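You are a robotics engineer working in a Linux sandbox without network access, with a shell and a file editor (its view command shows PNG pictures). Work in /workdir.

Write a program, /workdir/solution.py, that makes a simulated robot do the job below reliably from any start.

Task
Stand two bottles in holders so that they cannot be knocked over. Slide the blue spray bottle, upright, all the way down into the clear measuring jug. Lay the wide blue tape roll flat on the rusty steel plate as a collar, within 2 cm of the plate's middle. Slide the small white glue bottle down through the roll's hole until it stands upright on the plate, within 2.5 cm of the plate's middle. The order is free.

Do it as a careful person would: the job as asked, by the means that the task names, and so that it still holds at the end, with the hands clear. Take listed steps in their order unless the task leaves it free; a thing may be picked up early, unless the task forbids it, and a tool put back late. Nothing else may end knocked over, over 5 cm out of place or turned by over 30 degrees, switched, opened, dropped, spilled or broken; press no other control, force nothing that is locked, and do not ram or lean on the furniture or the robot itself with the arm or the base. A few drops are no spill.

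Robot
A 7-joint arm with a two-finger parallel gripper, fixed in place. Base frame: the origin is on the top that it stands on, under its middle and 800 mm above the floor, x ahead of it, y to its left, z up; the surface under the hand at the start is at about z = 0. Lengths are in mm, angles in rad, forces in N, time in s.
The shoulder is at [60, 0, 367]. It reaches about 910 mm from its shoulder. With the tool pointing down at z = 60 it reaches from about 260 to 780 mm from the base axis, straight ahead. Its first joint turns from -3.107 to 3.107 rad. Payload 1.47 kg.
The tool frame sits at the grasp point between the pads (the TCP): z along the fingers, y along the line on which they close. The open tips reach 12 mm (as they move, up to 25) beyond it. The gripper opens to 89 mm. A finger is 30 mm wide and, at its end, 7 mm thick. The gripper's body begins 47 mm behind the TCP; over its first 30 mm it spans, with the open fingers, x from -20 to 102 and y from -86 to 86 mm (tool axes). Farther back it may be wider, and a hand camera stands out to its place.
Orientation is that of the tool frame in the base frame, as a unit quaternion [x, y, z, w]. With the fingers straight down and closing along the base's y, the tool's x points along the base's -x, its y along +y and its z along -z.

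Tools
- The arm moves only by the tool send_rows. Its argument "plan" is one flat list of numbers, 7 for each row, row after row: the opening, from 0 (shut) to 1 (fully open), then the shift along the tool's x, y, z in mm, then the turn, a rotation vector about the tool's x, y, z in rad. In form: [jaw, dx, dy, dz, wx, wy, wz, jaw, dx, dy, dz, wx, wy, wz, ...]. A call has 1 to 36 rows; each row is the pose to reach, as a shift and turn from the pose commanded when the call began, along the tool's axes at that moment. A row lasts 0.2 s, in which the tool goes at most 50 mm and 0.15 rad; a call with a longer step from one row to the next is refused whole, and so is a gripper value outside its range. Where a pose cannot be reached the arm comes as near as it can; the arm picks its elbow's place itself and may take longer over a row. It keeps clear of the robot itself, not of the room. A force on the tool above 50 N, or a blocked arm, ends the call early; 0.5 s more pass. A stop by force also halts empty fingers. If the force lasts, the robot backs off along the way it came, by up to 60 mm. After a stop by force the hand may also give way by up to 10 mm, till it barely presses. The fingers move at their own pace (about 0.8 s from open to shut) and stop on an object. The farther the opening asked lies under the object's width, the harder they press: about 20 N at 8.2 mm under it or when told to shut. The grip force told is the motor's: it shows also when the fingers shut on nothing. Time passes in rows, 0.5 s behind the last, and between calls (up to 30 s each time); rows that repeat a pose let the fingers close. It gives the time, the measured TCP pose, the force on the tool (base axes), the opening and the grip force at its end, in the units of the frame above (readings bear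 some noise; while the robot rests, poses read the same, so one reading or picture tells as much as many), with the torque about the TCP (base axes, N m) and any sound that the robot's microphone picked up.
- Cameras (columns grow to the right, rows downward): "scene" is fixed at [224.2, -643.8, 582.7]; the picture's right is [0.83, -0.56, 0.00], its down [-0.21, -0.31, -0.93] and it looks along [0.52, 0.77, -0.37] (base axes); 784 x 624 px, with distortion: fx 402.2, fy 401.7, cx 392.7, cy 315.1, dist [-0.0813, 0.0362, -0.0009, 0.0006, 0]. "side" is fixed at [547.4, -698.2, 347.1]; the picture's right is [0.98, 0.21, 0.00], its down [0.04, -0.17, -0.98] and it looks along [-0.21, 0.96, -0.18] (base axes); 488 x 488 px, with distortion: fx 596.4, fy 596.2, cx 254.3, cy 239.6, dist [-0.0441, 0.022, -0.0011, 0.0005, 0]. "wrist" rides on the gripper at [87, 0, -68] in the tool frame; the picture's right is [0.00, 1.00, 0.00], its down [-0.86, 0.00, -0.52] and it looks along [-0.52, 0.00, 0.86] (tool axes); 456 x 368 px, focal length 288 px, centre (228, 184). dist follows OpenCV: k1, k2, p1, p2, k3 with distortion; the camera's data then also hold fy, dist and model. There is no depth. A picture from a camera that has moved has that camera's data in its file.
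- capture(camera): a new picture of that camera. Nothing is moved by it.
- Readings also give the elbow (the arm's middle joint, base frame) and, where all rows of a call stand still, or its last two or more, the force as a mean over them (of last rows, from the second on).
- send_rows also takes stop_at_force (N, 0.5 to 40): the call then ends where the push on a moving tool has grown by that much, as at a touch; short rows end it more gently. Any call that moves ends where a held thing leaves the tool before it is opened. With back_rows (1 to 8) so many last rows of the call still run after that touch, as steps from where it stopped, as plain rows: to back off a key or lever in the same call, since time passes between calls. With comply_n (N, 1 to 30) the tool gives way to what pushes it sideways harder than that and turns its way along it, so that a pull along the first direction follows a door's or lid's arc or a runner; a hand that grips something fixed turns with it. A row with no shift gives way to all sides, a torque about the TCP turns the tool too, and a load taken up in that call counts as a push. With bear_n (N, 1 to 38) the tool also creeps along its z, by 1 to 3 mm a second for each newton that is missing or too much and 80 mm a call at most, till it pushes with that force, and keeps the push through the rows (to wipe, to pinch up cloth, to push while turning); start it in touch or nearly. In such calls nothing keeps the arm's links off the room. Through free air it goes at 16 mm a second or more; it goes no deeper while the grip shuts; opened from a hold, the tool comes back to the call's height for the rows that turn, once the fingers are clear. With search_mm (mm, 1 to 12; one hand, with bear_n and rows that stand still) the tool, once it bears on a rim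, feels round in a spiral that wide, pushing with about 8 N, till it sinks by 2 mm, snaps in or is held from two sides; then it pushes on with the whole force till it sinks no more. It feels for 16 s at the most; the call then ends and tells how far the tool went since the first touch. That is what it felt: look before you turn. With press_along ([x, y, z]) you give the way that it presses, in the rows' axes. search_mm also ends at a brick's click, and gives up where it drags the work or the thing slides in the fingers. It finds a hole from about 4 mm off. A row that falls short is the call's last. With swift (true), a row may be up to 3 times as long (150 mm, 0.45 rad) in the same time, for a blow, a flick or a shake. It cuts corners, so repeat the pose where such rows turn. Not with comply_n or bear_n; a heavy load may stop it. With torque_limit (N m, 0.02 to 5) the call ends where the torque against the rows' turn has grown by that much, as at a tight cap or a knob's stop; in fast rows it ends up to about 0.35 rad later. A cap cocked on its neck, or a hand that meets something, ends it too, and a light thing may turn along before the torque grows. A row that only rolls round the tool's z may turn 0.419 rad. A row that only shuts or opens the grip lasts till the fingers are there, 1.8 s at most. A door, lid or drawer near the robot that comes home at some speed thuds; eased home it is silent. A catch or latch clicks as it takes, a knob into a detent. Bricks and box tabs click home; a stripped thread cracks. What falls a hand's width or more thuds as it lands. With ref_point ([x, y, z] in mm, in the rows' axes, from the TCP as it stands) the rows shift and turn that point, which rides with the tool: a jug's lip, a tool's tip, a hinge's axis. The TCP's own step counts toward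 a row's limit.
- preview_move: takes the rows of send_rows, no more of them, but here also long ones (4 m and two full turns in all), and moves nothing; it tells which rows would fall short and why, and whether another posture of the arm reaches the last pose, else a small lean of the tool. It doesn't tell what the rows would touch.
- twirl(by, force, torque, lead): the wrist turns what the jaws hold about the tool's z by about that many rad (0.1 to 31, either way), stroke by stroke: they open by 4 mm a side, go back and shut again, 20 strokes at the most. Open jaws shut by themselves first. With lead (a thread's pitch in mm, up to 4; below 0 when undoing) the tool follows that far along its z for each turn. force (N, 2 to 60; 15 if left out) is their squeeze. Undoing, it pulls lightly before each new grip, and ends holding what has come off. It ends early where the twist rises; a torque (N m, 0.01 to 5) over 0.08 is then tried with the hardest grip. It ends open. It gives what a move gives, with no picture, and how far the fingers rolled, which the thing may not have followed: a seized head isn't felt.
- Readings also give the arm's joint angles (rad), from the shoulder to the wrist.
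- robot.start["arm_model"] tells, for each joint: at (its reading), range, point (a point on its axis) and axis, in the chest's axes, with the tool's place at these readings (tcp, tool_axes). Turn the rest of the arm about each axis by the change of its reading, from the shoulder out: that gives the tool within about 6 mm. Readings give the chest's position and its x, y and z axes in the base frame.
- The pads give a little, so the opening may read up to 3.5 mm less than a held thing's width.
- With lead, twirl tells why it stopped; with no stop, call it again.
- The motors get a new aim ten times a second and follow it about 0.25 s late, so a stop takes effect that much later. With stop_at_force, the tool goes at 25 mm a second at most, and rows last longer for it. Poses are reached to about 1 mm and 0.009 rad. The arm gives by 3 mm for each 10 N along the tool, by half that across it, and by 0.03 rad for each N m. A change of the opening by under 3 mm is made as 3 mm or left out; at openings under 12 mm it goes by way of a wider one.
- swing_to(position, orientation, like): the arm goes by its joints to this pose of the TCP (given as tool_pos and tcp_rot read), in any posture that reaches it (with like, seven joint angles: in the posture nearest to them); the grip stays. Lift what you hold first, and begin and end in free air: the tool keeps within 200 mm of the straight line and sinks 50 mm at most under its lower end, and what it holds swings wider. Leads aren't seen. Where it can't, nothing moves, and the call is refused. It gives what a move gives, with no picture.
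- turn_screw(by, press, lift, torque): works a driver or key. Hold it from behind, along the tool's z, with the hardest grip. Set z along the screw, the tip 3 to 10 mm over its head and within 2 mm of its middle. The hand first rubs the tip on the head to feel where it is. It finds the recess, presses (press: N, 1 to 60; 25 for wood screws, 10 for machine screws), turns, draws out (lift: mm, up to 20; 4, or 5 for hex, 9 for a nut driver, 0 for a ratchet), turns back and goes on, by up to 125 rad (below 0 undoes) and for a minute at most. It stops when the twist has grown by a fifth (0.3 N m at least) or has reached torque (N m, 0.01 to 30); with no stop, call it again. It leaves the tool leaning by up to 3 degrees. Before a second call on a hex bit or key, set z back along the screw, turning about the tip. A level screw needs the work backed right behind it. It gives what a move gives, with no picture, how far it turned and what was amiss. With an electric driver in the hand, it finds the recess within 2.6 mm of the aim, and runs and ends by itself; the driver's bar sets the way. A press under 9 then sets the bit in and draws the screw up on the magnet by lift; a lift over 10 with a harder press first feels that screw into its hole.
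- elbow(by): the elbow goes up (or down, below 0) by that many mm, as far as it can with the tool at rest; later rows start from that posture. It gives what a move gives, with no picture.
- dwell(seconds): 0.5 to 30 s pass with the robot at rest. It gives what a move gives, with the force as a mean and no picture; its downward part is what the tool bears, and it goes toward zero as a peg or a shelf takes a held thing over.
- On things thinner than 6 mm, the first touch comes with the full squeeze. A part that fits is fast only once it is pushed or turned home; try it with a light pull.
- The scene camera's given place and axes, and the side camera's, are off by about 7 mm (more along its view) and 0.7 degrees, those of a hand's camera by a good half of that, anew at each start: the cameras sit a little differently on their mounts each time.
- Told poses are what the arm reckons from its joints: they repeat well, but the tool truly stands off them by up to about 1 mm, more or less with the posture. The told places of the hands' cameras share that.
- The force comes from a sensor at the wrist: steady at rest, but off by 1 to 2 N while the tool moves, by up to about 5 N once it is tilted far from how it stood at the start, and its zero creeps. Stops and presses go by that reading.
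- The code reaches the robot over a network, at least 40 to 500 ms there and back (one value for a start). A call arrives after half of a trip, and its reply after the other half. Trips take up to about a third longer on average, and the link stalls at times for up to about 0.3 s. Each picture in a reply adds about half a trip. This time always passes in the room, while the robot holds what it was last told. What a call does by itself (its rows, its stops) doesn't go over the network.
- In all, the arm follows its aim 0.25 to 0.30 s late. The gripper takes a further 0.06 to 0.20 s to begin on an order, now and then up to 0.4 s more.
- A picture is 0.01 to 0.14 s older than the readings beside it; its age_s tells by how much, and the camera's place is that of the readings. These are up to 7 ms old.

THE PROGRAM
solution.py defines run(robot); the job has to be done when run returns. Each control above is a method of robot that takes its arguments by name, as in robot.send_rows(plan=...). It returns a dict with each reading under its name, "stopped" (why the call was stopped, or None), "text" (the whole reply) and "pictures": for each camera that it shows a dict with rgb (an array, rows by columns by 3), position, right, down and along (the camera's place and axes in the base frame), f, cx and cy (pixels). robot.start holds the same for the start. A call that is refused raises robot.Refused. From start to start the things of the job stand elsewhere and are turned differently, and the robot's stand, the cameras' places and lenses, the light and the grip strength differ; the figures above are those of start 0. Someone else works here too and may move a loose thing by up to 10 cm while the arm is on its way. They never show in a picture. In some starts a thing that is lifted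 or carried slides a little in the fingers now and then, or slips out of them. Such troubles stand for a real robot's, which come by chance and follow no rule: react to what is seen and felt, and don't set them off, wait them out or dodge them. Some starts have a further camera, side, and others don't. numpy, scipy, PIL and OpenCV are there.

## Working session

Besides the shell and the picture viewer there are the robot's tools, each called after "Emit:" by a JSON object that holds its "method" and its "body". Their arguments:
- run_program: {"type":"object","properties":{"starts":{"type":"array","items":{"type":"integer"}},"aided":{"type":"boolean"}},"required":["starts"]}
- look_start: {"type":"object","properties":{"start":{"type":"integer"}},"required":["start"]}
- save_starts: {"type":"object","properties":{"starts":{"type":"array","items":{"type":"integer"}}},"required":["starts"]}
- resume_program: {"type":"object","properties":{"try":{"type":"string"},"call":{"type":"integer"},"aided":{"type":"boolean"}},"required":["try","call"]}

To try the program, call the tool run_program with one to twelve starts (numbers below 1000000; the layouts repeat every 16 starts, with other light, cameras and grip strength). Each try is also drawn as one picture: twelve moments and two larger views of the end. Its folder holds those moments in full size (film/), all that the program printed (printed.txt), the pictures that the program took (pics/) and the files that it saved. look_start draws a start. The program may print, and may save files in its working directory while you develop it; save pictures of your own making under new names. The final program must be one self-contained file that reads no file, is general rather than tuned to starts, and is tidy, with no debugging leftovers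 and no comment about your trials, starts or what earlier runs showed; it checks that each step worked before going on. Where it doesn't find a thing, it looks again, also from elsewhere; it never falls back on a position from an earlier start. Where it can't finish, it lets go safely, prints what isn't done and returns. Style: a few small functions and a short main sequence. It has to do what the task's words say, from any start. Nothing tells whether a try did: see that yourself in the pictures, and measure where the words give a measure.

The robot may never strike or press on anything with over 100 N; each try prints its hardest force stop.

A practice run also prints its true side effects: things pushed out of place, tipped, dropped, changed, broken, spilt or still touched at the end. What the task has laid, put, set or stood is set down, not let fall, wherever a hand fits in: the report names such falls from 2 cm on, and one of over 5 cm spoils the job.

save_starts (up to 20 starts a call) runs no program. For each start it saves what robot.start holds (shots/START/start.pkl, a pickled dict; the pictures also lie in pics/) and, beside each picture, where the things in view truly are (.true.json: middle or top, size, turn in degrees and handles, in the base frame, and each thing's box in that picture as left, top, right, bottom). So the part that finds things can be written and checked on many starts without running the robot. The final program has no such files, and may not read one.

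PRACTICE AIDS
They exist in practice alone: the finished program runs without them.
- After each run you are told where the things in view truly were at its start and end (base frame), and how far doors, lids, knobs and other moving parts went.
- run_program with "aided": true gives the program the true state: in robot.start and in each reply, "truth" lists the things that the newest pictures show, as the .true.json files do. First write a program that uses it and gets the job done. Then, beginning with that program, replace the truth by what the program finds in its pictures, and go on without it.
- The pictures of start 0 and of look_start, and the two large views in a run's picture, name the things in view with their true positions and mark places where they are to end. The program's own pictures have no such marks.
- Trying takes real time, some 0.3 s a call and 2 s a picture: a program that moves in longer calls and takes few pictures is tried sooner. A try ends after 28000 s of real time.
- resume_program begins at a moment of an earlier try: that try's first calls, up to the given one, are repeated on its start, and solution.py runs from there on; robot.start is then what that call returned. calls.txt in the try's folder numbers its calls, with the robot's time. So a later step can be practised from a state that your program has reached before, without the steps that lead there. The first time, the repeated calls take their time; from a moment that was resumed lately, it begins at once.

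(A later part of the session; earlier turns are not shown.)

Emit:
{"method": "run_program", "body": {"starts": [1,4,5,7,8,6], "aided": true}}

```text
start 1: the program ran to its end; ended at 319 s after 191 calls; force stops 0; side effects: none; picture: runs/006_start1/film.png
truly, at the start (base frame, mm): spray bottle middle [246.0, 149.0, 112.0], turned -9.0 degrees; measuring jug middle [648.0, 34.0, 73.0], turned -79.0 degrees; masking tape middle [821.0, 203.0, 13.0], turned 11.0 degrees; steel plate middle [596.0, 441.0, 6.0], turned 113.0 degrees; glue bottle middle [327.0, 233.0, 62.0], turned -125.0 degrees; spray bottle trigger middle [216.0, 154.0, 180.0], turned to -0.0 degrees (shut 0.0, open 20.0); lot card middle [385.0, 39.0, 1.0], turned -118.0 degrees
truly, at the end (base frame, mm): spray bottle middle [640.0, 49.0, 116.0], turned 4.0 degrees; measuring jug middle [648.0, 34.0, 73.0], turned -79.0 degrees; masking tape middle [598.0, 434.0, 25.0], turned -29.0 degrees; steel plate middle [596.0, 441.0, 6.0], turned 113.0 degrees; glue bottle middle [597.0, 442.0, 74.0], turned -128.0 degrees; spray bottle trigger middle [610.0, 47.0, 184.0], turned to -0.0 degrees (shut 0.0, open 20.0); tape measure middle [530.0, -177.0, 33.0], turned -115.0 degrees; rubber stamp middle [453.0, -71.0, 39.0], turned -157.0 degrees; yellow charging connector middle [614.0, -274.0, 17.0], turned -135.0 degrees; lot card middle [385.0, 39.0, 1.0], turned -118.0 degrees; steel parts dish middle [884.0, -205.0, 21.0], turned -135.0 degrees; bolt middle [385.0, -187.0, 9.0], turned -130.0 degrees; motorcycle battery middle [417.0, -276.0, 61.0], turned -135.0 degrees
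truly, parts that move: spray bottle trigger turns from 0 (shut) to 20 (open) degrees: -0 at the start, -0 to -0 on the way, -0 at the end; pail handle turns from 0 (shut) to 237 (open) degrees: -0 at the start, -0 to -0 on the way, -0 at the end; front green latch turns from 0 (shut) to 180 (open) degrees: -0 at the start, -0 to -0 on the way, -0 at the end
00  
TRUTH glue [328.  234.   59.   -2.2] -> [597.  441.   85.   -2.2] tilt 0
  HELD glue [0.7 0.1 0. ] 0
   rows t=289.7 at [595.   440.4  107.8    0.69   0.  ] err [-1.  -0.6 -0.2] [-0.001  0.   ] q=[0.69 1.07 0.   1.03 0.   1.04 0.  ] F=[0.2, 0.0, -1.4] T=[0.01, 0.02, -0.02] w=35.6 20.8   
   rows t=292.8 at [596.3  441.7  100.6    0.69   0.  ] err [0.3 0.7 6.6] [-0.001  0.001] q=[ 0.69  1.09  0.    1.01 -0.    1.03  0.  ] F=[0.4, -0.3, -0.2] T=[0.09, 0.01, -0.01] w=35.6 21.2  STOP stopped in row 11: the force on the tool changed by as much as was asked; the commanded pose now lies on the row's line, as far along as the tool got 
TRUTH glue [597.  441.   85.   -2.2] -> [597.  442.   12.   -2.2] tilt 0
   jaw t=295.5 at [596.1  441.3  100.5    0.69  -0.  ] err [0. 0. 0.] [0. 0.] q=[ 0.69  1.09  0.    1.02 -0.    1.03  0.  ] F=[0.4, -0.2, -0.1] T=[0.03, 0.06, -0.01] w=75.6 0.1   
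   rows t=297.4 at [595.8  441.2  179.7    0.69  -0.  ] err [-0.3 -0.1 -0.8] [0. 0.] q=[ 0.69  0.98  0.    0.99 -0.    1.17  0.  ] F=[0.4, -0.2, -0.6] T=[0.03, 0.06, -0.02] w=75.6 0.0   
   jaw t=299.3 at [596.   441.3  180.     0.69  -0.  ] err [0. 0. 0.] [0. 0.] q=[ 0.69  0.98  0.    0.99 -0.    1.18  0.  ] F=[0.3, -0.4, -0.6] T=[0.06, 0.04, -0.01] w=88.4 0.1   
RESULT glue [ 1.   1.  12.  -4.2] 0
  look plate [591.48 437.28 266.69   0.69   0.42] 360.0 4.43
   route [0. 0.] gap 51.0 miss 0.0
   swing t=301.9 at [591.4  436.9  266.4    0.69   0.42] err [-0.1 -0.4 -0.3] [-0.    -0.002] q=[ 0.68  0.53  0.01  1.65 -0.01  0.55  0.01] F=[-0.1, 0.2, 1.3] T=[-0.09, 0.06, -0.01] w=88.4 0.0 dq=0.01  
  look plate [617.96 308.99 318.51   1.74   0.84] 440.0 5.07
   route [    0. -1000.] gap 92.0 miss 0.0
   swing t=308.2 at [617.5  309.   318.2    1.74   0.83] err [-0.5  0.  -0.3] [ 0.001 -0.004] q=[ 0.13  0.53  0.16  1.54  0.84  1.14 -1.86] F=[-0.2, 0.8, 0.2] T=[-0.1, 0.01, -0.05] w=88.4 0.1 dq=0.04  
  look jug [631.67  47.6  286.99   0.08   0.42] 300.0 3.22
   route [    0. -1000.] gap 40.0 miss 0.0
   swing t=314.4 at [631.5   47.8  287.5    0.09   0.42] err [-0.2  0.2  0.5] [0.002 0.003] q=[ 0.08  0.15  0.    2.14 -0.    0.43  0.  ] F=[-0.2, 0.1, 0.7] T=[-0.02, 0.02, 0.0] w=88.4 0.0 dq=0.01  
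  look jug [669.16  14.11 282.97  -0.96   0.14] 300.0 3.91
   route [0. 0.] gap 36.0 miss 0.0
   swing t=318.6 at [669.    13.9  283.    -0.97   0.14] err [-0.2 -0.2  0. ] [-0.001 -0.003] q=[ 0.09  0.45 -0.04  1.58 -0.12  1.04  1.08] F=[0.4, -0.2, -0.7] T=[0.02, 0.05, -0.01] w=88.4 0.0 dq=0.02

start 4: the program ran to its end; ended at 218 s after 150 calls; force stops 0; side effects: none; picture: runs/006_start4/film.png
truly, at the start (base frame, mm): spray bottle middle [218.0, 179.0, 112.0], turned -152.0 degrees; measuring jug middle [675.0, 99.0, 73.0], turned -70.0 degrees; masking tape middle [808.0, 361.0, 13.0], turned -7.0 degrees; steel plate middle [649.0, 573.0, 6.0], turned -46.0 degrees; glue bottle middle [469.0, 564.0, 62.0], turned 140.0 degrees; spray bottle trigger middle [245.0, 194.0, 180.0], turned to -0.0 degrees (shut 0.0, open 20.0); lot card middle [385.0, 110.0, 1.0], turned -118.0 degrees
truly, at the end (base frame, mm): spray bottle middle [678.0, 115.0, 116.0], turned -169.0 degrees; measuring jug middle [675.0, 99.0, 73.0], turned -70.0 degrees; masking tape middle [655.0, 575.0, 25.0], turned 35.0 degrees; steel plate middle [649.0, 573.0, 6.0], turned -46.0 degrees; glue bottle middle [648.0, 572.0, 74.0], turned 50.0 degrees; spray bottle trigger middle [708.0, 121.0, 184.0], turned to -0.0 degrees (shut 0.0, open 20.0); tape measure middle [530.0, -106.0, 33.0], turned -115.0 degrees; rubber stamp middle [453.0, 0.0, 39.0], turned -157.0 degrees; steel parts dish middle [884.0, -134.0, 21.0], turned -135.0 degrees; yellow charging connector middle [614.0, -204.0, 17.0], turned -135.0 degrees; lot card middle [385.0, 110.0, 1.0], turned -118.0 degrees
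truly, parts that move: spray bottle trigger turns from 0 (shut) to 20 (open) degrees: -0 at the start, -0 to -0 on the way, -0 at the end; pail handle turns from 0 (shut) to 237 (open) degrees: -0 at the start, -0 to -0 on the way, -0 at the end; front green latch turns from 0 (shut) to 180 (open) degrees: -0 at the start, -0 to -0 on the way, -0 at the end
3.   60.    2.4] -> [650.  572.   85.    0.9] tilt 0
  HELD glue [ 0.4 -0.4 -0.1] 0
   rows t=190.8 at [648.3  573.8  108.2    0.77   0.53] err [-0.7  0.8  0.2] [0.    0.002] q=[ 0.77  1.32  0.01  0.77 -0.02  0.52  0.01] F=[-0.6, -0.5, -0.8] T=[0.05, -0.03, 0.02] w=35.6 27.7   
   rows t=194.0 at [648.8  573.3   99.8    0.77   0.52] err [-0.2  0.3  5.8] [ 0.    -0.004] q=[ 0.76  1.35  0.02  0.74 -0.02  0.53  0.  ] F=[-0.6, -0.5, 0.8] T=[0.12, -0.05, 0.04] w=35.6 27.6  STOP stopped in row 12: the force on the tool changed by as much as was asked; the commanded pose now lies on the row's line, as far along as the tool got 
TRUTH glue [650.  572.   85.    0.9] -> [649.  573.   12.    0.9] tilt 0
   jaw t=196.3 at [648.4  572.6   99.4    0.77   0.52] err [0. 0. 0.] [0. 0.] q=[ 0.76  1.35  0.02  0.75 -0.02  0.52  0.  ] F=[-0.5, -0.4, 0.2] T=[0.04, -0.02, 0.02] w=75.6 0.1   
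   rows t=198.3 at [649.   573.   179.9    0.77   0.52] err [0.6 0.4 0.5] [ 0.    -0.002] q=[ 0.76  1.17  0.02  0.84 -0.02  0.61  0.01] F=[-0.2, -0.5, 0.3] T=[0.05, 0.02, 0.04] w=75.6 0.1   
   jaw t=199.9 at [649.   573.   180.     0.77   0.52] err [0. 0. 0.] [0. 0.] q=[ 0.76  1.17  0.02  0.84 -0.02  0.61  0.01] F=[-0.4, -0.6, 0.1] T=[0.07, -0.01, 0.04] w=88.8 0.0   
RESULT glue [-1.  -1.  12.   1.7] 0
  look plate [618.3  543.13 343.34   0.77   0.56] 440.0 4.4
   route [    0. -1000.] gap 34.0 miss 0.0
   swing t=201.9 at [617.6  542.7  342.7    0.77   0.56] err [-0.7 -0.4 -0.6] [0.002 0.002] q=[ 0.76  0.73  0.03  1.18 -0.03  0.67  0.01] F=[-0.5, -0.5, 0.1] T=[0.05, -0.02, 0.04] w=88.8 0.0 dq=0.03  
  look plate [473.17 575.42 296.85  -0.01   0.98] 440.0 5.45
   route [    0. -1000.] gap 63.0 miss 0.0
   swing t=207.2 at [473.4  575.2  297.    -0.01   0.98] err [ 0.2 -0.2  0.1] [ 0.002 -0.001] q=[ 1.3   0.66 -0.2   1.48 -1.08  0.89  1.85] F=[-0.9, -1.1, 0.4] T=[0.09, 0.03, 0.14] w=88.8 0.1 dq=0.01  
  look jug [656.58 110.63 286.99   0.18   0.42] 300.0 3.19
   route [    0. -1000.] gap 40.0 miss 0.0
   swing t=213.8 at [656.4  110.3  287.4    0.18   0.42] err [-0.2 -0.3  0.4] [-0.     0.002] q=[ 0.18  0.25  0.    2.01  0.    0.46 -0.  ] F=[-0.3, -1.0, 0.0] T=[0.13, -0.03, 0.05] w=88.8 0.0 dq=0.01  
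  look jug [697.24  81.06 282.97  -0.86   0.14] 300.0 3.91
   route [0. 0.] gap 37.0 miss 0.0
   swing t=217.3 at [697.7   81.3  282.7   -0.86   0.14] err [ 0.5  0.2 -0.3] [-0.     0.002] q=[ 0.18  0.57 -0.03  1.4  -0.12  1.09  1.08] F=[0.0, -0.4, 0.0] T=[0.06, -0.01, 0.01] w=88.8 0.0 dq=0.01

start 5: the program ran to its end; ended at 264 s after 196 calls; force stops 0; side effects: white bottle tipped; white bottle on the floor; picture: runs/006_start5/film.png
truly, at the start (base frame, mm): spray bottle middle [268.0, 2.0, 112.0], turned 123.0 degrees; measuring jug middle [585.0, -477.0, 73.0], turned 14.0 degrees; masking tape middle [549.0, -293.0, 13.0], turned 41.0 degrees; steel plate middle [744.0, 45.0, 6.0], turned -78.0 degrees; glue bottle middle [564.0, -81.0, 62.0], turned 0.0 degrees; spray bottle trigger middle [284.0, -24.0, 180.0], turned to -0.0 degrees (shut 0.0, open 20.0); lot card middle [300.0, -195.0, 1.0], turned -163.0 degrees; rubber stamp middle [270.0, -320.0, 39.0], turned 158.0 degrees; tape measure middle [250.0, -450.0, 33.0], turned -160.0 degrees; pail handle middle [919.0, -129.0, 223.0], turned to -0.0 degrees (shut 0.0, open 237.0); ink pad middle [130.0, -240.0, 8.0], turned 180.0 degrees
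truly, at the end (base frame, mm): spray bottle middle [568.0, -479.0, 116.0], turned -43.0 degrees; measuring jug middle [585.0, -477.0, 73.0], turned 14.0 degrees; masking tape middle [741.0, -19.0, 25.0], turned 23.0 degrees; steel plate middle [744.0, 45.0, 6.0], turned -78.0 degrees; glue bottle middle [720.0, 850.0, -782.0], turned 5.0 degrees; spray bottle trigger middle [545.0, -458.0, 184.0], turned to -0.0 degrees (shut 0.0, open 20.0); tape measure middle [250.0, -450.0, 33.0], turned -160.0 degrees; steel parts dish middle [480.0, -720.0, 21.0], turned 180.0 degrees; yellow charging connector middle [240.0, -578.0, 17.0], turned -180.0 degrees; rubber stamp middle [270.0, -320.0, 39.0], turned 158.0 degrees; charging lead middle [219.0, -704.0, 5.0]
truly, parts that move: spray bottle trigger turns from 0 (shut) to 20 (open) degrees: -0 at the start, -0 to -0 on the way, -0 at the end; pail handle turns from 0 (shut) to 237 (open) degrees: -0 at the start, -0 to -0 on the way, -0 at the end; front green latch turns from 0 (shut) to 180 (open) degrees: -0 at the start, -0 to -0 on the way, -0 at the end
r [0. 0. 0.] [0. 0.] q=[ 0.05  1.01  0.02  1.1  -0.01  1.04  0.  ] F=[0.5, 0.4, -0.1] T=[-0.04, 0.08, -0.01] w=75.2 0.2   
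   rows t=233.3 at [744.4   44.7  205.4    0.07  -0.  ] err [-0.2  0.1  0.2] [ 0.    -0.002] q=[ 0.06  0.91  0.01  1.04 -0.01  1.2   0.  ] F=[0.2, 0.2, -0.4] T=[-0.03, 0.04, -0.01] w=75.2 0.0   
   jaw t=234.8 at [744.5   44.8  205.4    0.07  -0.  ] err [0. 0. 0.] [0. 0.] q=[ 0.06  0.91  0.01  1.04 -0.01  1.2   0.  ] F=[0.4, 0.1, 0.0] T=[-0.03, 0.07, -0.01] w=88.8 0.0   {'heard': 'thud, thud'}
TRUTH glue [744.   45.   37.    0.2] -> [ 720.   850.  -804.     0.1] tilt 90
RESULT glue [ -24.   805.  -804.     1.4] 90
FALLEN glue
  look glue [588.48 680.61 343.96   0.91   1.12] 440.0 5.92
   route [    0. -1000.] gap 119.0 miss 0.0
   swing t=240.3 at [588.6  680.5  344.1    0.91   1.11] err [ 0.1 -0.1  0.1] [-0.    -0.004] q=[ 0.9   0.97  0.    1.12 -0.08 -0.07  0.07] F=[0.5, -0.3, 0.6] T=[-0.04, 0.09, 0.1] w=88.8 0.0 dq=0.08  
  look glue [588.48 680.61 343.96   0.91   1.12] 440.0 25.92
   route [    0. -1000.] gap 269.0 miss 0.0
   swing t=241.5 at [588.7  680.4  343.9    0.91   1.12] err [ 0.2 -0.2 -0.1] [-0.001 -0.001] q=[ 0.9   0.97  0.    1.12 -0.08 -0.07  0.08] F=[0.9, -0.4, 0.5] T=[-0.03, 0.1, 0.11] w=88.8 0.1 dq=0.08  
  look plate [738.16  44.62 266.69   0.07   0.42] 360.0 4.43
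   route [    0. -1000.] gap 141.0 miss 0.0
   swing t=247.4 at [738.3   46.2  266.7    0.07   0.42] err [0.1 1.6 0. ] [0.002 0.003] q=[ 0.07  0.5  -0.    1.7   0.01  0.52 -0.01] F=[0.3, 0.0, 0.1] T=[0.0, 0.06, -0.01] w=88.8 0.0 dq=0.01  
  look plate [684.84 -75.04 318.51   1.11   0.84] 440.0 5.08
   route [    0. -1000.] gap 134.0 miss 0.0
   swing t=253.3 at [684.4  -74.9  318.5    1.11   0.84] err [-0.4  0.1 -0. ] [ 0.001 -0.001] q=[-0.48  0.5   0.13  1.58  0.87  1.15 -1.89] F=[0.5, -0.5, 0.4] T=[0.01, 0.06, 0.06] w=88.8 0.1 dq=0.01  
  look jug [ 560.61 -471.37  286.99   -0.76    0.42] 300.0 3.16
   route [    0. -1000.] gap 40.0 miss 0.0
   swing t=258.4 at [ 560.8  -472.    286.5    -0.76    0.42] err [ 0.2 -0.6 -0.5] [-0.003  0.002] q=[-0.74  0.5  -0.02  1.63  0.01  0.58 -0.  ] F=[0.4, 0.1, -0.1] T=[-0.03, 0.05, -0.04] w=88.8 0.0 dq=0.02  
  look jug [ 464.24 -512.54  321.68    0.29    0.84] 360.0 4.27
   route [    0. -1000.] gap 40.0 miss 0.0
   swing t=263.4 at [ 464.3  -512.6   321.5     0.29    0.84] err [ 0.1 -0.1 -0.2] [ 0.002 -0.001] q=[-1.24  0.55  0.12  1.5   0.87  1.13 -1.83] F=[0.2, -0.1, -0.3] T=[0.02, 0.0, 0.01] w=88.8 0.0 dq=0.01

start 7: the program ran to its end; ended at 238 s after 152 calls; force stops 0; side effects: none; picture: runs/006_start7/film.png
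truly, at the start (base frame, mm): spray bottle middle [351.0, 308.0, 112.0], turned -155.0 degrees; measuring jug middle [620.0, 41.0, 73.0], turned 133.0 degrees; masking tape middle [672.0, 321.0, 13.0], turned -1.0 degrees; steel plate middle [588.0, 648.0, 6.0], turned 41.0 degrees; glue bottle middle [336.0, 467.0, 62.0], turned 42.0 degrees; spray bottle trigger middle [379.0, 321.0, 180.0], turned to -0.0 degrees (shut 0.0, open 20.0)
truly, at the end (base frame, mm): spray bottle middle [638.0, 32.0, 116.0], turned -177.0 degrees; measuring jug middle [620.0, 41.0, 73.0], turned 133.0 degrees; masking tape middle [594.0, 651.0, 25.0], turned 86.0 degrees; steel plate middle [588.0, 648.0, 6.0], turned 41.0 degrees; glue bottle middle [587.0, 648.0, 74.0], turned 173.0 degrees; spray bottle trigger middle [669.0, 34.0, 184.0], turned to -0.0 degrees (shut 0.0, open 20.0); tape measure middle [566.0, -141.0, 33.0], turned -115.0 degrees; rubber stamp middle [488.0, -35.0, 39.0], turned -157.0 degrees; yellow charging connector middle [649.0, -239.0, 17.0], turned -135.0 degrees; lot card middle [421.0, 74.0, 1.0], turned -118.0 degrees; motorcycle battery middle [453.0, -240.0, 61.0], turned -135.0 degrees; bolt middle [421.0, -152.0, 9.0], turned -130.0 degrees; steel parts dish middle [919.0, -170.0, 21.0], turned -135.0 degrees; ink pad middle [332.0, -78.0, 8.0], turned -135.0 degrees; charging lead middle [724.0, -343.0, 5.0]
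truly, parts that move: spray bottle trigger turns from 0 (shut) to 20 (open) degrees: -0 at the start, -0 to -0 on the way, -0 at the end; pail handle turns from 0 (shut) to 237 (open) degrees: -0 at the start, -0 to -0 on the way, -0 at the end
335.  468.   59.    0.7] -> [587. 648.  84.   3.] tilt 0
  HELD glue [-1.5  0.  -0.8] 0
   rows t=208.8 at [587.7  647.4  108.2    0.89   0.61] err [-0.3 -0.6  0.2] [-0.002 -0.005] q=[ 0.89  1.37  0.    0.74 -0.01  0.43  0.01] F=[0.1, 0.3, -1.1] T=[-0.01, 0.01, -0.02] w=35.7 27.5   
   rows t=212.1 at [588.4  648.3  100.7    0.89   0.61] err [0.4 0.3 6.7] [-0.002 -0.003] q=[ 0.89  1.4   0.    0.69 -0.01  0.44  0.01] F=[0.0, 0.6, 0.4] T=[0.04, -0.08, -0.05] w=35.7 26.9  STOP stopped in row 13: the force on the tool changed by as much as was asked; the commanded pose now lies on the row's line, as far along as the tool got 
TRUTH glue [587. 648.  84.   3.] -> [587. 648.  12.   3.] tilt 0
   jaw t=214.6 at [588.3  647.8  100.8    0.89   0.61] err [0. 0. 0.] [0. 0.] q=[ 0.88  1.4   0.01  0.7  -0.01  0.44 -0.  ] F=[0.0, 0.3, -0.3] T=[0.0, -0.02, -0.03] w=76.0 0.0   
   rows t=216.6 at [587.9  647.2  180.2    0.89   0.61] err [-0.4 -0.6 -0.6] [-0.001  0.006] q=[ 0.87  1.19  0.02  0.86 -0.01  0.48 -0.01] F=[0.3, 0.1, -0.3] T=[0.04, 0.01, 0.0] w=76.0 0.0   
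   jaw t=218.3 at [588.   647.3  180.3    0.89   0.61] err [0. 0. 0.] [0. 0.] q=[ 0.87  1.19  0.02  0.86 -0.01  0.48 -0.01] F=[0.2, 0.1, -0.4] T=[0.04, 0.0, -0.01] w=88.9 0.1   
RESULT glue [-1.   0.  12.   2.3] 0
  look plate [560.94 614.79 343.34   0.89   0.56] 440.0 4.41
   route [    0. -1000.] gap 34.0 miss 0.0
   swing t=220.5 at [561.6  614.2  343.6    0.88   0.56] err [ 0.7 -0.6  0.3] [-0.003  0.004] q=[ 0.88  0.8   0.02  1.06 -0.02  0.72  0.01] F=[-0.3, -0.1, 0.0] T=[0.03, -0.05, -0.03] w=88.9 0.0 dq=0.02  
  look plate [605.85 473.06 296.85   1.67   0.98] 440.0 5.44
   route [    0. -1000.] gap 125.0 miss 0.0
   swing t=226.1 at [605.7  472.9  296.2    1.67   0.97] err [-0.2 -0.2 -0.7] [-0.    -0.005] q=[ 0.36  0.71  0.22  1.41  1.03  0.89 -1.8 ] F=[0.1, -0.1, 0.0] T=[0.02, 0.01, 0.01] w=88.9 0.0 dq=0.01  
  look jug [616.74  29.32 286.99   0.05   0.42] 300.0 3.24
   route [    0. -1000.] gap 40.0 miss 0.0
   swing t=233.1 at [616.4   29.2  286.5    0.05   0.42] err [-0.3 -0.1 -0.5] [-0.001  0.005] q=[ 0.11  0.1  -0.06  2.21  0.02  0.41 -0.01] F=[-0.2, 0.3, -0.1] T=[-0.03, -0.03, -0.03] w=88.9 0.0 dq=0.06  
  look jug [653.19  -5.3  282.97  -0.99   0.14] 300.0 3.91
   route [0. 0.] gap 37.0 miss 0.0
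   swing t=237.0 at [653.9   -5.8  283.1   -0.99   0.14] err [ 0.7 -0.5  0.1] [ 0.002 -0.002] q=[ 0.05  0.4  -0.02  1.67 -0.13  1.    1.09] F=[-0.2, 0.2, -0.2] T=[-0.01, -0.04, -0.02] w=88.9 0.1 dq=0.00

start 8: the program ran to its end; ended at 313 s after 198 calls; force stops 0; side effects: none; picture: runs/006_start8/film.png
truly, at the start (base frame, mm): spray bottle middle [406.0, 484.0, 112.0], turned -64.0 degrees; measuring jug middle [236.0, 241.0, 73.0], turned 60.0 degrees; masking tape middle [466.0, 179.0, 13.0], turned -15.0 degrees; steel plate middle [734.0, 115.0, 6.0], turned 125.0 degrees; glue bottle middle [412.0, 352.0, 62.0], turned 169.0 degrees; pail handle middle [524.0, 2.0, 223.0], turned to -0.0 degrees (shut 0.0, open 237.0); red pail middle [585.0, -123.0, 180.0], turned 135.0 degrees; big screwdriver middle [268.0, -399.0, 14.0], turned -147.0 degrees
truly, at the end (base frame, mm): spray bottle middle [236.0, 237.0, 116.0], turned -126.0 degrees; measuring jug middle [236.0, 241.0, 73.0], turned 60.0 degrees; masking tape middle [740.0, 112.0, 25.0], turned 56.0 degrees; steel plate middle [734.0, 115.0, 6.0], turned 125.0 degrees; glue bottle middle [734.0, 112.0, 74.0], turned -177.0 degrees; spray bottle trigger middle [254.0, 262.0, 184.0], turned to -0.0 degrees (shut 0.0, open 20.0); pail handle middle [524.0, 2.0, 223.0], turned to -0.0 degrees (shut 0.0, open 237.0); lot card middle [39.0, 392.0, 1.0], turned 152.0 degrees; rubber stamp middle [-71.0, 325.0, 39.0], turned 113.0 degrees
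truly, parts that move: pail handle turns from 0 (shut) to 237 (open) degrees: -0 at the start, -0 to -0 on the way, -0 at the end; front green latch turns from 0 (shut) to 180 (open) degrees: -0 at the start, -0 to -0 on the way, -0 at the end; spray bottle trigger turns from 0 (shut) to 20 (open) degrees: -0 at the start, -0 to -0 on the way, -0 at the end
72.5   -1.4    0.44] err [-0.5  1.4 -0.5] [0.002 0.001] q=[ 0.37  0.99 -0.13  1.03 -0.35  1.2   1.84] F=[-0.1, 0.8, -0.1] T=[-0.05, -0.02, -0.02] w=27.6 27.9 dq=0.03  
TRUTH glue [412.  352.   27.    2.9] -> [734.  114.   53.   -3.1] tilt 1
  HELD glue [  0.5  -2.4 -31.5] 1
   rows t=273.1 at [734.8  115.2  132.3   -1.4    0.43] err [ 0.8  0.2 24.3] [ 0.001 -0.005] q=[ 0.37  1.06 -0.13  1.02 -0.35  1.15  1.86] F=[-0.1, 0.9, 1.4] T=[-0.04, -0.04, -0.02] w=27.6 28.1  STOP stopped in row 4: the force on the tool changed by as much as was asked; the commanded pose now lies on the row's line, as far along as the tool got 
TRUTH glue [734.  114.   53.   -3.1] -> [735.  113.   12.   -3.1] tilt 1
   jaw t=276.4 at [734.3  114.2  131.8   -1.4    0.43] err [0. 0. 0.] [0. 0.] q=[ 0.37  1.06 -0.13  1.02 -0.35  1.15  1.86] F=[-0.3, 0.5, 0.9] T=[-0.02, -0.05, 0.0] w=76.3 0.2   
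   rows t=278.3 at [733.5  114.2  211.7   -1.4    0.43] err [-0.8  0.  -0.1] [-0.     0.004] q=[ 0.38  0.95 -0.14  1.   -0.34  1.27  1.81] F=[-0.1, 0.7, 0.7] T=[-0.05, -0.02, -0.02] w=76.3 0.0   
   jaw t=279.9 at [733.8  114.3  212.5   -1.4    0.44] err [0. 0. 0.] [0. 0.] q=[ 0.38  0.95 -0.14  1.   -0.34  1.27  1.81] F=[0.0, 0.9, 0.7] T=[-0.08, -0.01, -0.03] w=88.8 0.1   
RESULT glue [ 0.  -3.  12.  -5.3] 0
  look plate [784.74 123.66 342.12   0.17   0.28] 440.0 4.7
   route [0. 0.] gap 32.0 miss 0.0
   swing t=285.8 at [785.1  124.   342.     0.17   0.28] err [ 0.4  0.3 -0.1] [-0.004 -0.004] q=[ 0.17  0.79  0.01  0.94 -0.01  1.13  0.01] F=[-0.1, 0.0, 0.5] T=[-0.02, 0.02, -0.05] w=88.8 0.1 dq=0.01  
  look plate [661.22 166.57 334.11  -0.62   0.7 ] 440.0 4.83
   route [    0. -1000.] gap 33.0 miss 0.0
   swing t=291.2 at [661.   166.7  334.2   -0.62   0.69] err [-0.2  0.1  0.1] [ 0.001 -0.004] q=[ 0.53  0.3  -0.12  1.81 -0.8   0.82  1.54] F=[-0.3, 0.4, 1.9] T=[0.05, 0.11, -0.13] w=88.8 0.2 dq=0.03  
  look jug [236.92 217.44 286.99   2.24   0.42] 300.0 3.47
   route [    0. -1000.] gap 40.0 miss 0.0
   swing t=303.1 at [236.7  217.8  287.3    2.24   0.42] err [-0.2  0.4  0.3] [0.001 0.002] q=[ 0.67 -0.64 -0.08  2.75  0.42  1.09 -1.85] F=[0.0, 0.4, -1.0] T=[-0.03, 0.03, 0.05] w=88.8 0.0 dq=0.00  
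  look jug [242.86 226.38 286.93  -0.11   0.28] 300.0 3.54
   route [    0. -1000.] gap 40.0 miss 0.0
   swing t=312.4 at [242.3  226.5  287.4   -0.11   0.28] err [-0.6  0.1  0.5] [-0.002  0.002] q=[ 0.98 -0.71  0.08  2.8  -0.26  0.94  1.3 ] F=[-0.1, -0.2, 0.4] T=[0.01, 0.01, -0.04] w=88.8 0.1 dq=0.01

start 6: the program ran to its end; ended at 249 s after 192 calls; force stops 0; side effects: none; picture: runs/006_start6/film.png
truly, at the start (base frame, mm): spray bottle middle [496.0, 352.0, 112.0], turned 71.0 degrees; measuring jug middle [235.0, 152.0, 73.0], turned -133.0 degrees; masking tape middle [249.0, -57.0, 13.0], turned 106.0 degrees; steel plate middle [539.0, 198.0, 6.0], turned -131.0 degrees; glue bottle middle [233.0, 333.0, 62.0], turned -156.0 degrees; spray bottle trigger middle [486.0, 323.0, 180.0], turned to -0.0 degrees (shut 0.0, open 20.0); pail handle middle [524.0, 2.0, 223.0], turned to -0.0 degrees (shut 0.0, open 237.0); perforated steel strip middle [500.0, -149.0, 227.0], turned 133.0 degrees; lot card middle [39.0, 392.0, 1.0], turned 152.0 degrees
truly, at the end (base frame, mm): spray bottle middle [240.0, 157.0, 116.0], turned 41.0 degrees; measuring jug middle [235.0, 152.0, 73.0], turned -133.0 degrees; masking tape middle [539.0, 196.0, 25.0], turned 77.0 degrees; steel plate middle [539.0, 198.0, 6.0], turned -131.0 degrees; glue bottle middle [539.0, 199.0, 74.0], turned 164.0 degrees; spray bottle trigger middle [217.0, 137.0, 184.0], turned to -0.0 degrees (shut 0.0, open 20.0); pail handle middle [524.0, 2.0, 223.0], turned to -0.0 degrees (shut 0.0, open 237.0); perforated steel strip middle [500.0, -149.0, 227.0], turned 133.0 degrees; lot card middle [39.0, 392.0, 1.0], turned 152.0 degrees
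truly, parts that move: spray bottle trigger turns from 0 (shut) to 20 (open) degrees: -0 at the start, -0 to -0 on the way, -0 at the end; pail handle turns from 0 (shut) to 237 (open) degrees: -0 at the start, -0 to -0 on the way, -0 at the end; front green latch turns from 0 (shut) to 180 (open) degrees: -0 at the start, -0 to -0 on the way, -0 at the end
e [233.  334.   60.   -2.7] -> [540.  198.   84.    2.9] tilt 0
  HELD glue [ 0.8  0.5 -0.9] 0
   rows t=222.2 at [539.   198.1  107.5    0.39   0.  ] err [ 0.   0.1 -0.5] [-0.005  0.001] q=[ 0.4   0.51 -0.01  2.05 -0.    0.58  0.01] F=[0.1, -0.1, -0.7] T=[0.03, -0.01, 0.0] w=36.0 27.5   
   rows t=225.2 at [539.   198.4  100.2    0.39  -0.  ] err [0.  0.4 6.2] [-0.005 -0.002] q=[ 0.4   0.53 -0.    2.04  0.    0.57  0.  ] F=[0.2, -0.1, 0.5] T=[0.0, 0.02, 0.0] w=36.0 27.7  STOP stopped in row 12: the force on the tool changed by as much as was asked; the commanded pose now lies on the row's line, as far along as the tool got 
TRUTH glue [540.  198.   84.    2.9] -> [539.  199.   12.    2.9] tilt 0
   jaw t=227.1 at [539.   198.4  100.2    0.39  -0.  ] err [0. 0. 0.] [0. 0.] q=[ 0.4   0.53 -0.    2.04  0.    0.57  0.  ] F=[0.3, -0.1, 0.3] T=[0.01, 0.02, 0.01] w=76.2 0.1   
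   rows t=228.6 at [538.2  198.1  180.7    0.39  -0.  ] err [-0.8 -0.3  0.5] [-0.  0.] q=[ 0.39  0.35 -0.    2.03  0.    0.76  0.  ] F=[0.1, -0.1, -0.2] T=[0.03, 0.0, 0.0] w=76.2 0.1   
   jaw t=230.4 at [538.4  198.1  180.7    0.39  -0.  ] err [0. 0. 0.] [0. 0.] q=[ 0.39  0.35 -0.    2.03  0.    0.76  0.  ] F=[0.2, -0.3, 0.0] T=[0.05, 0.02, 0.01] w=88.7 0.1   
RESULT glue [ 0.   1.  12.   5.1] 0
  look plate [543.03 199.67 346.03   0.39   0.42] 440.0 4.45
   route [    0. -1000.] gap 34.0 miss 0.0
   swing t=232.3 at [543.3  199.5  346.1    0.39   0.41] err [ 0.3 -0.2  0.1] [ 0.001 -0.004] q=[ 0.38 -0.1   0.01  2.24  0.    0.58 -0.  ] F=[0.7, 0.5, 0.7] T=[-0.07, 0.12, -0.01] w=88.7 0.0 dq=0.01  
  look plate [551.81 294.74 331.7    1.44   0.14] 440.0 5.02
   route [    0. -1000.] gap 53.0 miss 0.0
   swing t=235.3 at [551.8  294.8  331.8    1.44   0.14] err [-0.   0.1  0.1] [-0.002 -0.002] q=[ 0.48  0.28  0.02  1.69  0.12  1.09 -0.99] F=[0.3, -0.1, 0.3] T=[0.03, 0.02, 0.0] w=88.7 0.1 dq=0.01  
  look jug [254.16 152.82 286.99   2.29   0.42] 300.0 3.47
   route [    0. -1000.] gap 40.0 miss 0.0
   swing t=238.8 at [253.7  153.3  286.7    2.29   0.42] err [-0.5  0.5 -0.3] [-0.002 -0.001] q=[ 0.42 -0.66 -0.09  2.75  0.35  1.23 -2.08] F=[-0.2, -0.5, -0.3] T=[0.09, -0.02, -0.03] w=88.7 0.0 dq=0.02  
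  look jug [254.78 152.12 286.93  -0.85   0.28] 300.0 3.59
   route [    0. -1000.] gap 40.0 miss 0.0
   swing t=248.5 at [255.   152.2  287.    -0.85   0.28] err [0.2 0.1 0.1] [ 0.003 -0.002] q=[ 0.83 -0.77  0.07  2.8  -0.25  1.16  1.83] F=[0.5, 0.1, 0.4] T=[0.0, 0.07, -0.02] w=88.7 0.1 dq=0.01
```

```bash
cd /workdir; for d in $(ls -d runs/* | tail -6); do echo == $d; grep -E "PLAN|HELD|RESULT|TROUBLE|REFUSED|STOP|FALLEN|Error|TRUTH (jug|plate)|gap (-|[0-9]\.|1[0-9]\.)" $d/printed.txt | sed -E 's/q=\[[^]]*\]//; s/; the commanded.*//' | cut -c1-220; done
```

```text
== runs/006_start1
 PLAN spray 0.0 1.0 [253.9  147.75 215.    -0.16   0.  ] [645.14  48.72 219.     0.08   0.  ] 0.69 0.0
  HELD spray [ 0.7  0.9 -0.8] 1
  HELD spray [-0.1  0.5 -0.2] 0
   rows t=96.5 at [646.1   49.2  219.2    0.08   0.  ] err [1.  0.5 6.2] [-0.001  0.002]  F=[-0.1, -0.4, -4.3] T=[0.0, -0.01, -0.01] w=23.9 21.5  STOP stopped in row 11: the force on the tool changed by as much as was as
RESULT spray [2.8 1.  4.  1.5] 0
 PLAN tape 25.0 1.0 [817.   249.33  31.09   0.09   0.44] [596.45 487.5   43.09  -0.01   0.44] 0.82 0.27
  HELD tape [ 67.8 -11.4 -59.9] 0
  HELD tape [ 292.2 -248.4  -70. ] 0
   rows t=158.3 at [597.1  487.4   40.3   -0.01   0.43] err [ 0.7 -0.1  3.2] [ 0.002 -0.003]  F=[-0.3, 0.1, 1.9] T=[-0.02, 0.05, 0.01] w=0.0 17.4  STOP stopped in row 14: the force on the tool changed by as much as was a
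RESULT tape [ 293.  -249.     0.    -1.8] 0
 PLAN tape 45.0 -1.0 [875.44 147.52  30.58  -0.3    0.79] [560.09 411.46  42.58  -0.88   0.79] 30.74 0.45
   route [0. 0.] gap -12.0 miss 0.0
  HELD tape [ 6.7 -4.3 -0.4] 0
  HELD tape [ 2.  -6.7 -1.9] 0
   rows t=228.1 at [559.6  411.5   44.1   -0.88   0.79] err [-0.5  0.   7.5] [0.005 0.002]  F=[0.7, -0.4, 0.0] T=[0.03, -0.01, 0.07] w=22.3 20.8  STOP stopped in row 10: the force on the tool changed by as much as was as
RESULT tape [ 2.  -7.  12.  -2.5] 0
 PLAN glue 0.0 1.0 [327.   233.    88.     0.72   0.  ] [596.   441.   100.     0.69   0.  ] 0.22 0.03
  HELD glue [ 1.   0.5 -0.6] 1
  HELD glue [0.7 0.1 0. ] 0
   rows t=292.8 at [596.3  441.7  100.6    0.69   0.  ] err [0.3 0.7 6.6] [-0.001  0.001]  F=[0.4, -0.3, -0.2] T=[0.09, 0.01, -0.01] w=35.6 21.2  STOP stopped in row 11: the force on the tool changed by as much as was as
RESULT glue [ 1.   1.  12.  -4.2] 0
== runs/006_start4
 PLAN spray 0.0 1.0 [210.94 175.24 215.     0.49   0.  ] [669.87 113.1  219.     0.18   0.  ] 0.79 0.0
  HELD spray [-0.8  0.8 -0.1] 0
  HELD spray [-1.2  0.1  0.4] 1
   rows t=80.9 at [669.9  112.7  219.2    0.18   0.  ] err [ 0.  -0.4  6.2] [0.001 0.004]  F=[-0.6, -0.1, -5.1] T=[0.01, -0.08, 0.0] w=24.0 28.1  STOP stopped in row 12: the force on the tool changed by as much as was as
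RESULT spray [ 0.3  0.4  4.  -1.7] 0
 PLAN tape 40.0 -1.0 [796.56 315.93  31.03  -0.25   0.7 ] [675.14 534.55  43.03   0.6    0.7 ] 0.78 0.57
  HELD tape [ 5.7 -3.7 -0.2] 1
  HELD tape [ 6.8  1.7 -0.2] 1
   rows t=132.7 at [675.4 535.3  43.5   0.6   0.7] err [0.3 0.8 6.5] [ 0.001 -0.   ]  F=[-0.3, -0.4, 0.9] T=[-0.02, 0.02, 0.04] w=22.0 27.8  STOP stopped in row 11: the force on the tool changed by as much as was asked
RESULT tape [ 6.   2.  12.   1.4] 0
 PLAN glue 30.0 1.0 [469.   564.    88.     2.34   0.52] [649.   573.   100.     0.77   0.52] 0.36 0.36
  HELD glue [ 0.1 -0.4  0.7] 0
  HELD glue [ 0.4 -0.4 -0.1] 0
   rows t=194.0 at [648.8  573.3   99.8    0.77   0.52] err [-0.2  0.3  5.8] [ 0.    -0.004]  F=[-0.6, -0.5, 0.8] T=[0.12, -0.05, 0.04] w=35.6 27.6  STOP stopped in row 12: the force on the tool changed by as much as was
RESULT glue [-1.  -1.  12.   1.7] 0
== runs/006_start5
 PLAN spray 20.0 1.0 [263.64   8.71 215.     2.15   0.35] [ 570.45 -480.63  219.     -0.76    0.35] 0.7 0.0
  HELD spray [0.3 0.1 0.2] 0
  HELD spray [  2.   -1.5 -20.7] 2
   rows t=91.9 at [ 570.5  -480.3   239.7    -0.76    0.35] err [ 0.1  0.3 12.7] [-0.007 -0.002]  F=[0.1, -0.4, -4.2] T=[0.0, 0.05, 0.0] w=24.0 28.4  STOP stopped in row 9: the force on the tool changed by as much as was
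RESULT spray [ 3.4 -3.8  4.  -1. ] 0
 PLAN tape 0.0 1.0 [ 572.9  -253.11   27.     -0.54    0.  ] [732.94  90.16  39.     0.24   0.  ] 0.01 0.01
  HELD tape [ 71.7 -40.4 -59.7] 0
  HELD tape [-124.1 -377.5  -70. ] 0
   rows t=143.5 at [733.7   89.7   36.5    0.24  -0.  ] err [ 0.8 -0.5  3.5] [-0.004 -0.002]  F=[0.2, 0.0, 0.3] T=[-0.01, 0.03, -0.01] w=0.0 22.8  STOP stopped in row 14: the force on the tool changed by as much as was a
RESULT tape [-124.  -378.     0.     2.1] 0
 PLAN tape 0.0 1.0 [ 590.57 -297.     27.      0.69    0.  ] [732.94  90.16  39.     0.24   0.  ] 0.18 0.01
  HELD tape [-0.7  0.  -0.5] 0
   swing t=182.6 at [728.4   27.9  326.7    0.31   0.  ] err [ -4.5 -62.3 229.7] [0.065 0.002]  F=[0.7, 0.3, -0.4] T=[-0.05, 0.11, -0.01] w=0.0 22.6 dq=0.14 STOP the held thing left the tool
TROUBLE the held thing left the tool
RESULT tape [ -3.  -64.   12.    1.8] 0
 PLAN glue 0.0 1.0 [564.   -81.    88.    -0.16   0.  ] [744.    45.   100.     0.07   0.  ] 0.0 0.0
  HELD glue [-0.6 -0.1  0.1] 0
  HELD glue [ 0.  -0.5  0.2] 0
   rows t=229.8 at [744.6   44.5  125.4    0.07   0.  ] err [ 0.6 -0.5 17.4] [0. 0.]  F=[0.4, 0.3, 0.4] T=[-0.06, 0.08, -0.01] w=35.6 27.7  STOP stopped in row 4: the force on the tool changed by as much as was asked
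RESULT glue [ -24.   805.  -804.     1.4] 90
FALLEN glue
== runs/006_start6
 PLAN spray 0.0 1.0 [498.6  359.56 215.     1.24   0.  ] [245.23 162.97 219.     0.72   0.  ] 0.06 0.54
  HELD spray [ 0.5 -0.   0.1] 1
   swing t=64.0 at [361.3  257.2  405.9    0.96   0.01] err [116.1  94.2   5.9] [0.239 0.006]  F=[-0.3, -0.2, 0.0] T=[0.03, -0.05, 0.01] w=0.0 20.7 dq=0.05 STOP the held thing left the tool
TROUBLE the held thing left the tool
RESULT spray [123.1 102.7   0.    3.3] 0
 PLAN spray 0.0 1.0 [368.36 265.71 215.     0.99   0.  ] [245.23 162.97 219.     0.72   0.  ] 0.03 0.54
  HELD spray [-0.2 -0.4  0.6] 0
  HELD spray [-0.3 -1.  -3.7] 0
   rows t=120.8 at [245.1  163.   222.4    0.72  -0.  ] err [-0.1  0.   9.4] [-0.    -0.001]  F=[0.0, -0.1, -5.5] T=[0.04, -0.01, 0.0] w=24.1 27.3  STOP stopped in row 8: the force on the tool changed by as much as was a
RESULT spray [ 0.8 -0.7  4.   3. ] 0
REFUSED it found no way there; nothing moved [ 252.5193158  -119.31277423  436.69964655] [-0.69369044 -1.13108404 -0.10252932  2.60417579  0.20463195  1.42845112 -0.90594694] [-0.796, -0.983, -0.157, 2.524, 0.339, 1.606,
 PLAN tape 0.0 -1.0 [290.51 -77.95  27.     1.1    0.  ] [563.96 158.76  39.     0.57   0.  ] 1.44 0.06
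  HELD tape [ 1.2 -1.   0. ] 0
   route [ -130. -1000.] gap -3.0 miss 3.9
  HELD tape [-0.4 -1.3 -0.9] 1
   rows t=181.7 at [564.4  159.2   39.5    0.57   0.01] err [0.4 0.4 6.5] [0.001 0.008]  F=[-0.1, 0.0, 0.4] T=[0.09, -0.04, 0.01] w=18.7 28.1  STOP stopped in row 11: the force on the tool changed by as much as was asked
RESULT tape [ 0.  -2.  12.   3.6] 0
 PLAN glue 0.0 1.0 [233.   333.    88.     1.09   0.  ] [539.   198.   100.     0.39   0.  ] 0.3 0.0
  HELD glue [-0.6  1.1 -0.5] 0
  HELD glue [ 0.8  0.5 -0.9] 0
   rows t=225.2 at [539.   198.4  100.2    0.39  -0.  ] err [0.  0.4 6.2] [-0.005 -0.002]  F=[0.2, -0.1, 0.5] T=[0.0, 0.02, 0.0] w=36.0 27.7  STOP stopped in row 12: the force on the tool changed by as much as was asked
RESULT glue [ 0.   1.  12.   5.1] 0
== runs/006_start7
 PLAN spray 0.0 1.0 [343.75 304.62 215.     0.44   0.  ] [630.23  30.03 219.     0.05   0.  ] 0.04 0.0
  HELD spray [ 0.1  1.  -0.6] 0
  HELD spray [-0.2  1.3 -0.2] 0
   rows t=86.6 at [630.2   30.1  219.4    0.05  -0.  ] err [-0.   0.1  6.4] [ 0.001 -0.004]  F=[0.0, -0.3, -4.9] T=[0.05, -0.04, 0.01] w=23.9 27.6  STOP stopped in row 11: the force on the tool changed by as much as was 
RESULT spray [-0.2  1.6  4.  -5.4] 0
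 PLAN tape 35.0 -1.0 [630.82 299.4   31.26  -1.09   0.61] [611.83 608.07  43.26   0.54   0.61] 0.4 0.86
  HELD tape [ 1.  -5.8 -1.5] 1
  HELD tape [ 6.   3.1 -1.3] 1
   rows t=149.1 at [611.3  608.4   43.8    0.54   0.61] err [-0.5  0.3  6.5] [0.001 0.002]  F=[-0.1, 0.2, 0.6] T=[-0.05, -0.03, -0.01] w=22.0 28.4  STOP stopped in row 11: the force on the tool changed by as much as was 
RESULT tape [ 6.   3.  12.   0.8] 0
 PLAN glue 35.0 1.0 [336.   467.    88.    -1.41   0.61] [588.   648.   100.     0.89   0.61] 0.35 0.54
  HELD glue [-0.7  1.4 -0.2] 0
  HELD glue [-1.5  0.  -0.8] 0
   rows t=212.1 at [588.4  648.3  100.7    0.89   0.61] err [0.4 0.3 6.7] [-0.002 -0.003]  F=[0.0, 0.6, 0.4] T=[0.04, -0.08, -0.05] w=35.7 26.9  STOP stopped in row 13: the force on the tool changed by as much as was ask
RESULT glue [-1.   0.  12.   2.3] 0
== runs/006_start8
 PLAN spray 0.0 1.0 [409.51 476.81 215.     2.02   0.  ] [228.5  228.01 219.     0.93   0.  ] 0.11 0.1
  HELD spray [-0.9  1.1 -0.1] 1
  HELD spray [ 0.4  0.5 -0.4] 0
   rows t=94.6 at [229.5  228.7  219.1    0.93   0.  ] err [1.  0.7 6.1] [-0.003  0.004]  F=[-0.2, 0.5, -4.9] T=[-0.09, -0.03, 0.0] w=24.0 28.1  STOP stopped in row 12: the force on the tool changed by as much as was ask
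RESULT spray [ 2.8  2.5  4.  -3.2] 0
 PLAN tape 20.0 1.0 [507.72 158.46  30.68  -2.03   0.35] [769.79 144.69  42.68  -0.88   0.35] 0.35 0.38
  HELD tape [-56.8  10.9 -60.2] 0
  HELD tape [-325.4   75.2  -69. ] 0
   rows t=159.4 at [769.9  145.1   40.1   -0.88   0.35] err [0.1 0.4 3.4] [0.001 0.   ]  F=[-0.1, 0.5, 1.7] T=[-0.05, 0.04, -0.06] w=0.0 20.2  STOP stopped in row 15: the force on the tool changed by as much as was asked
RESULT tape [-325.    75.     0.    -2.4] 0
 PLAN tape 20.0 1.0 [452.28 173.01  30.68  -1.94   0.35] [769.79 144.69  42.68  -0.88   0.35] 0.36 0.38
  HELD tape [ 0.8 -5.9 -8.7] 5
  HELD tape [  5.7  -3.7 -11.7] 7
   rows t=219.5 at [769.4  145.    51.4   -0.88   0.34] err [-0.4  0.3 14.7] [-0.003 -0.009]  F=[-0.3, 0.2, 1.9] T=[0.04, 0.06, -0.02] w=19.6 28.0  STOP stopped in row 4: the force on the tool changed by as much as was a
RESULT tape [ 6.  -3.  12.  -1.2] 0
 PLAN glue 25.0 1.0 [412.   352.    88.    -1.66   0.44] [734.   115.   100.    -1.4    0.44] 0.34 0.4
  HELD glue [ -0.2  -0.2 -32.9] 2
  HELD glue [  0.5  -2.4 -31.5] 1
   rows t=273.1 at [734.8  115.2  132.3   -1.4    0.43] err [ 0.8  0.2 24.3] [ 0.001 -0.005]  F=[-0.1, 0.9, 1.4] T=[-0.04, -0.04, -0.02] w=27.6 28.1  STOP stopped in row 4: the force on the tool changed by as much as was
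RESULT glue [ 0.  -3.  12.  -5.3] 0
```

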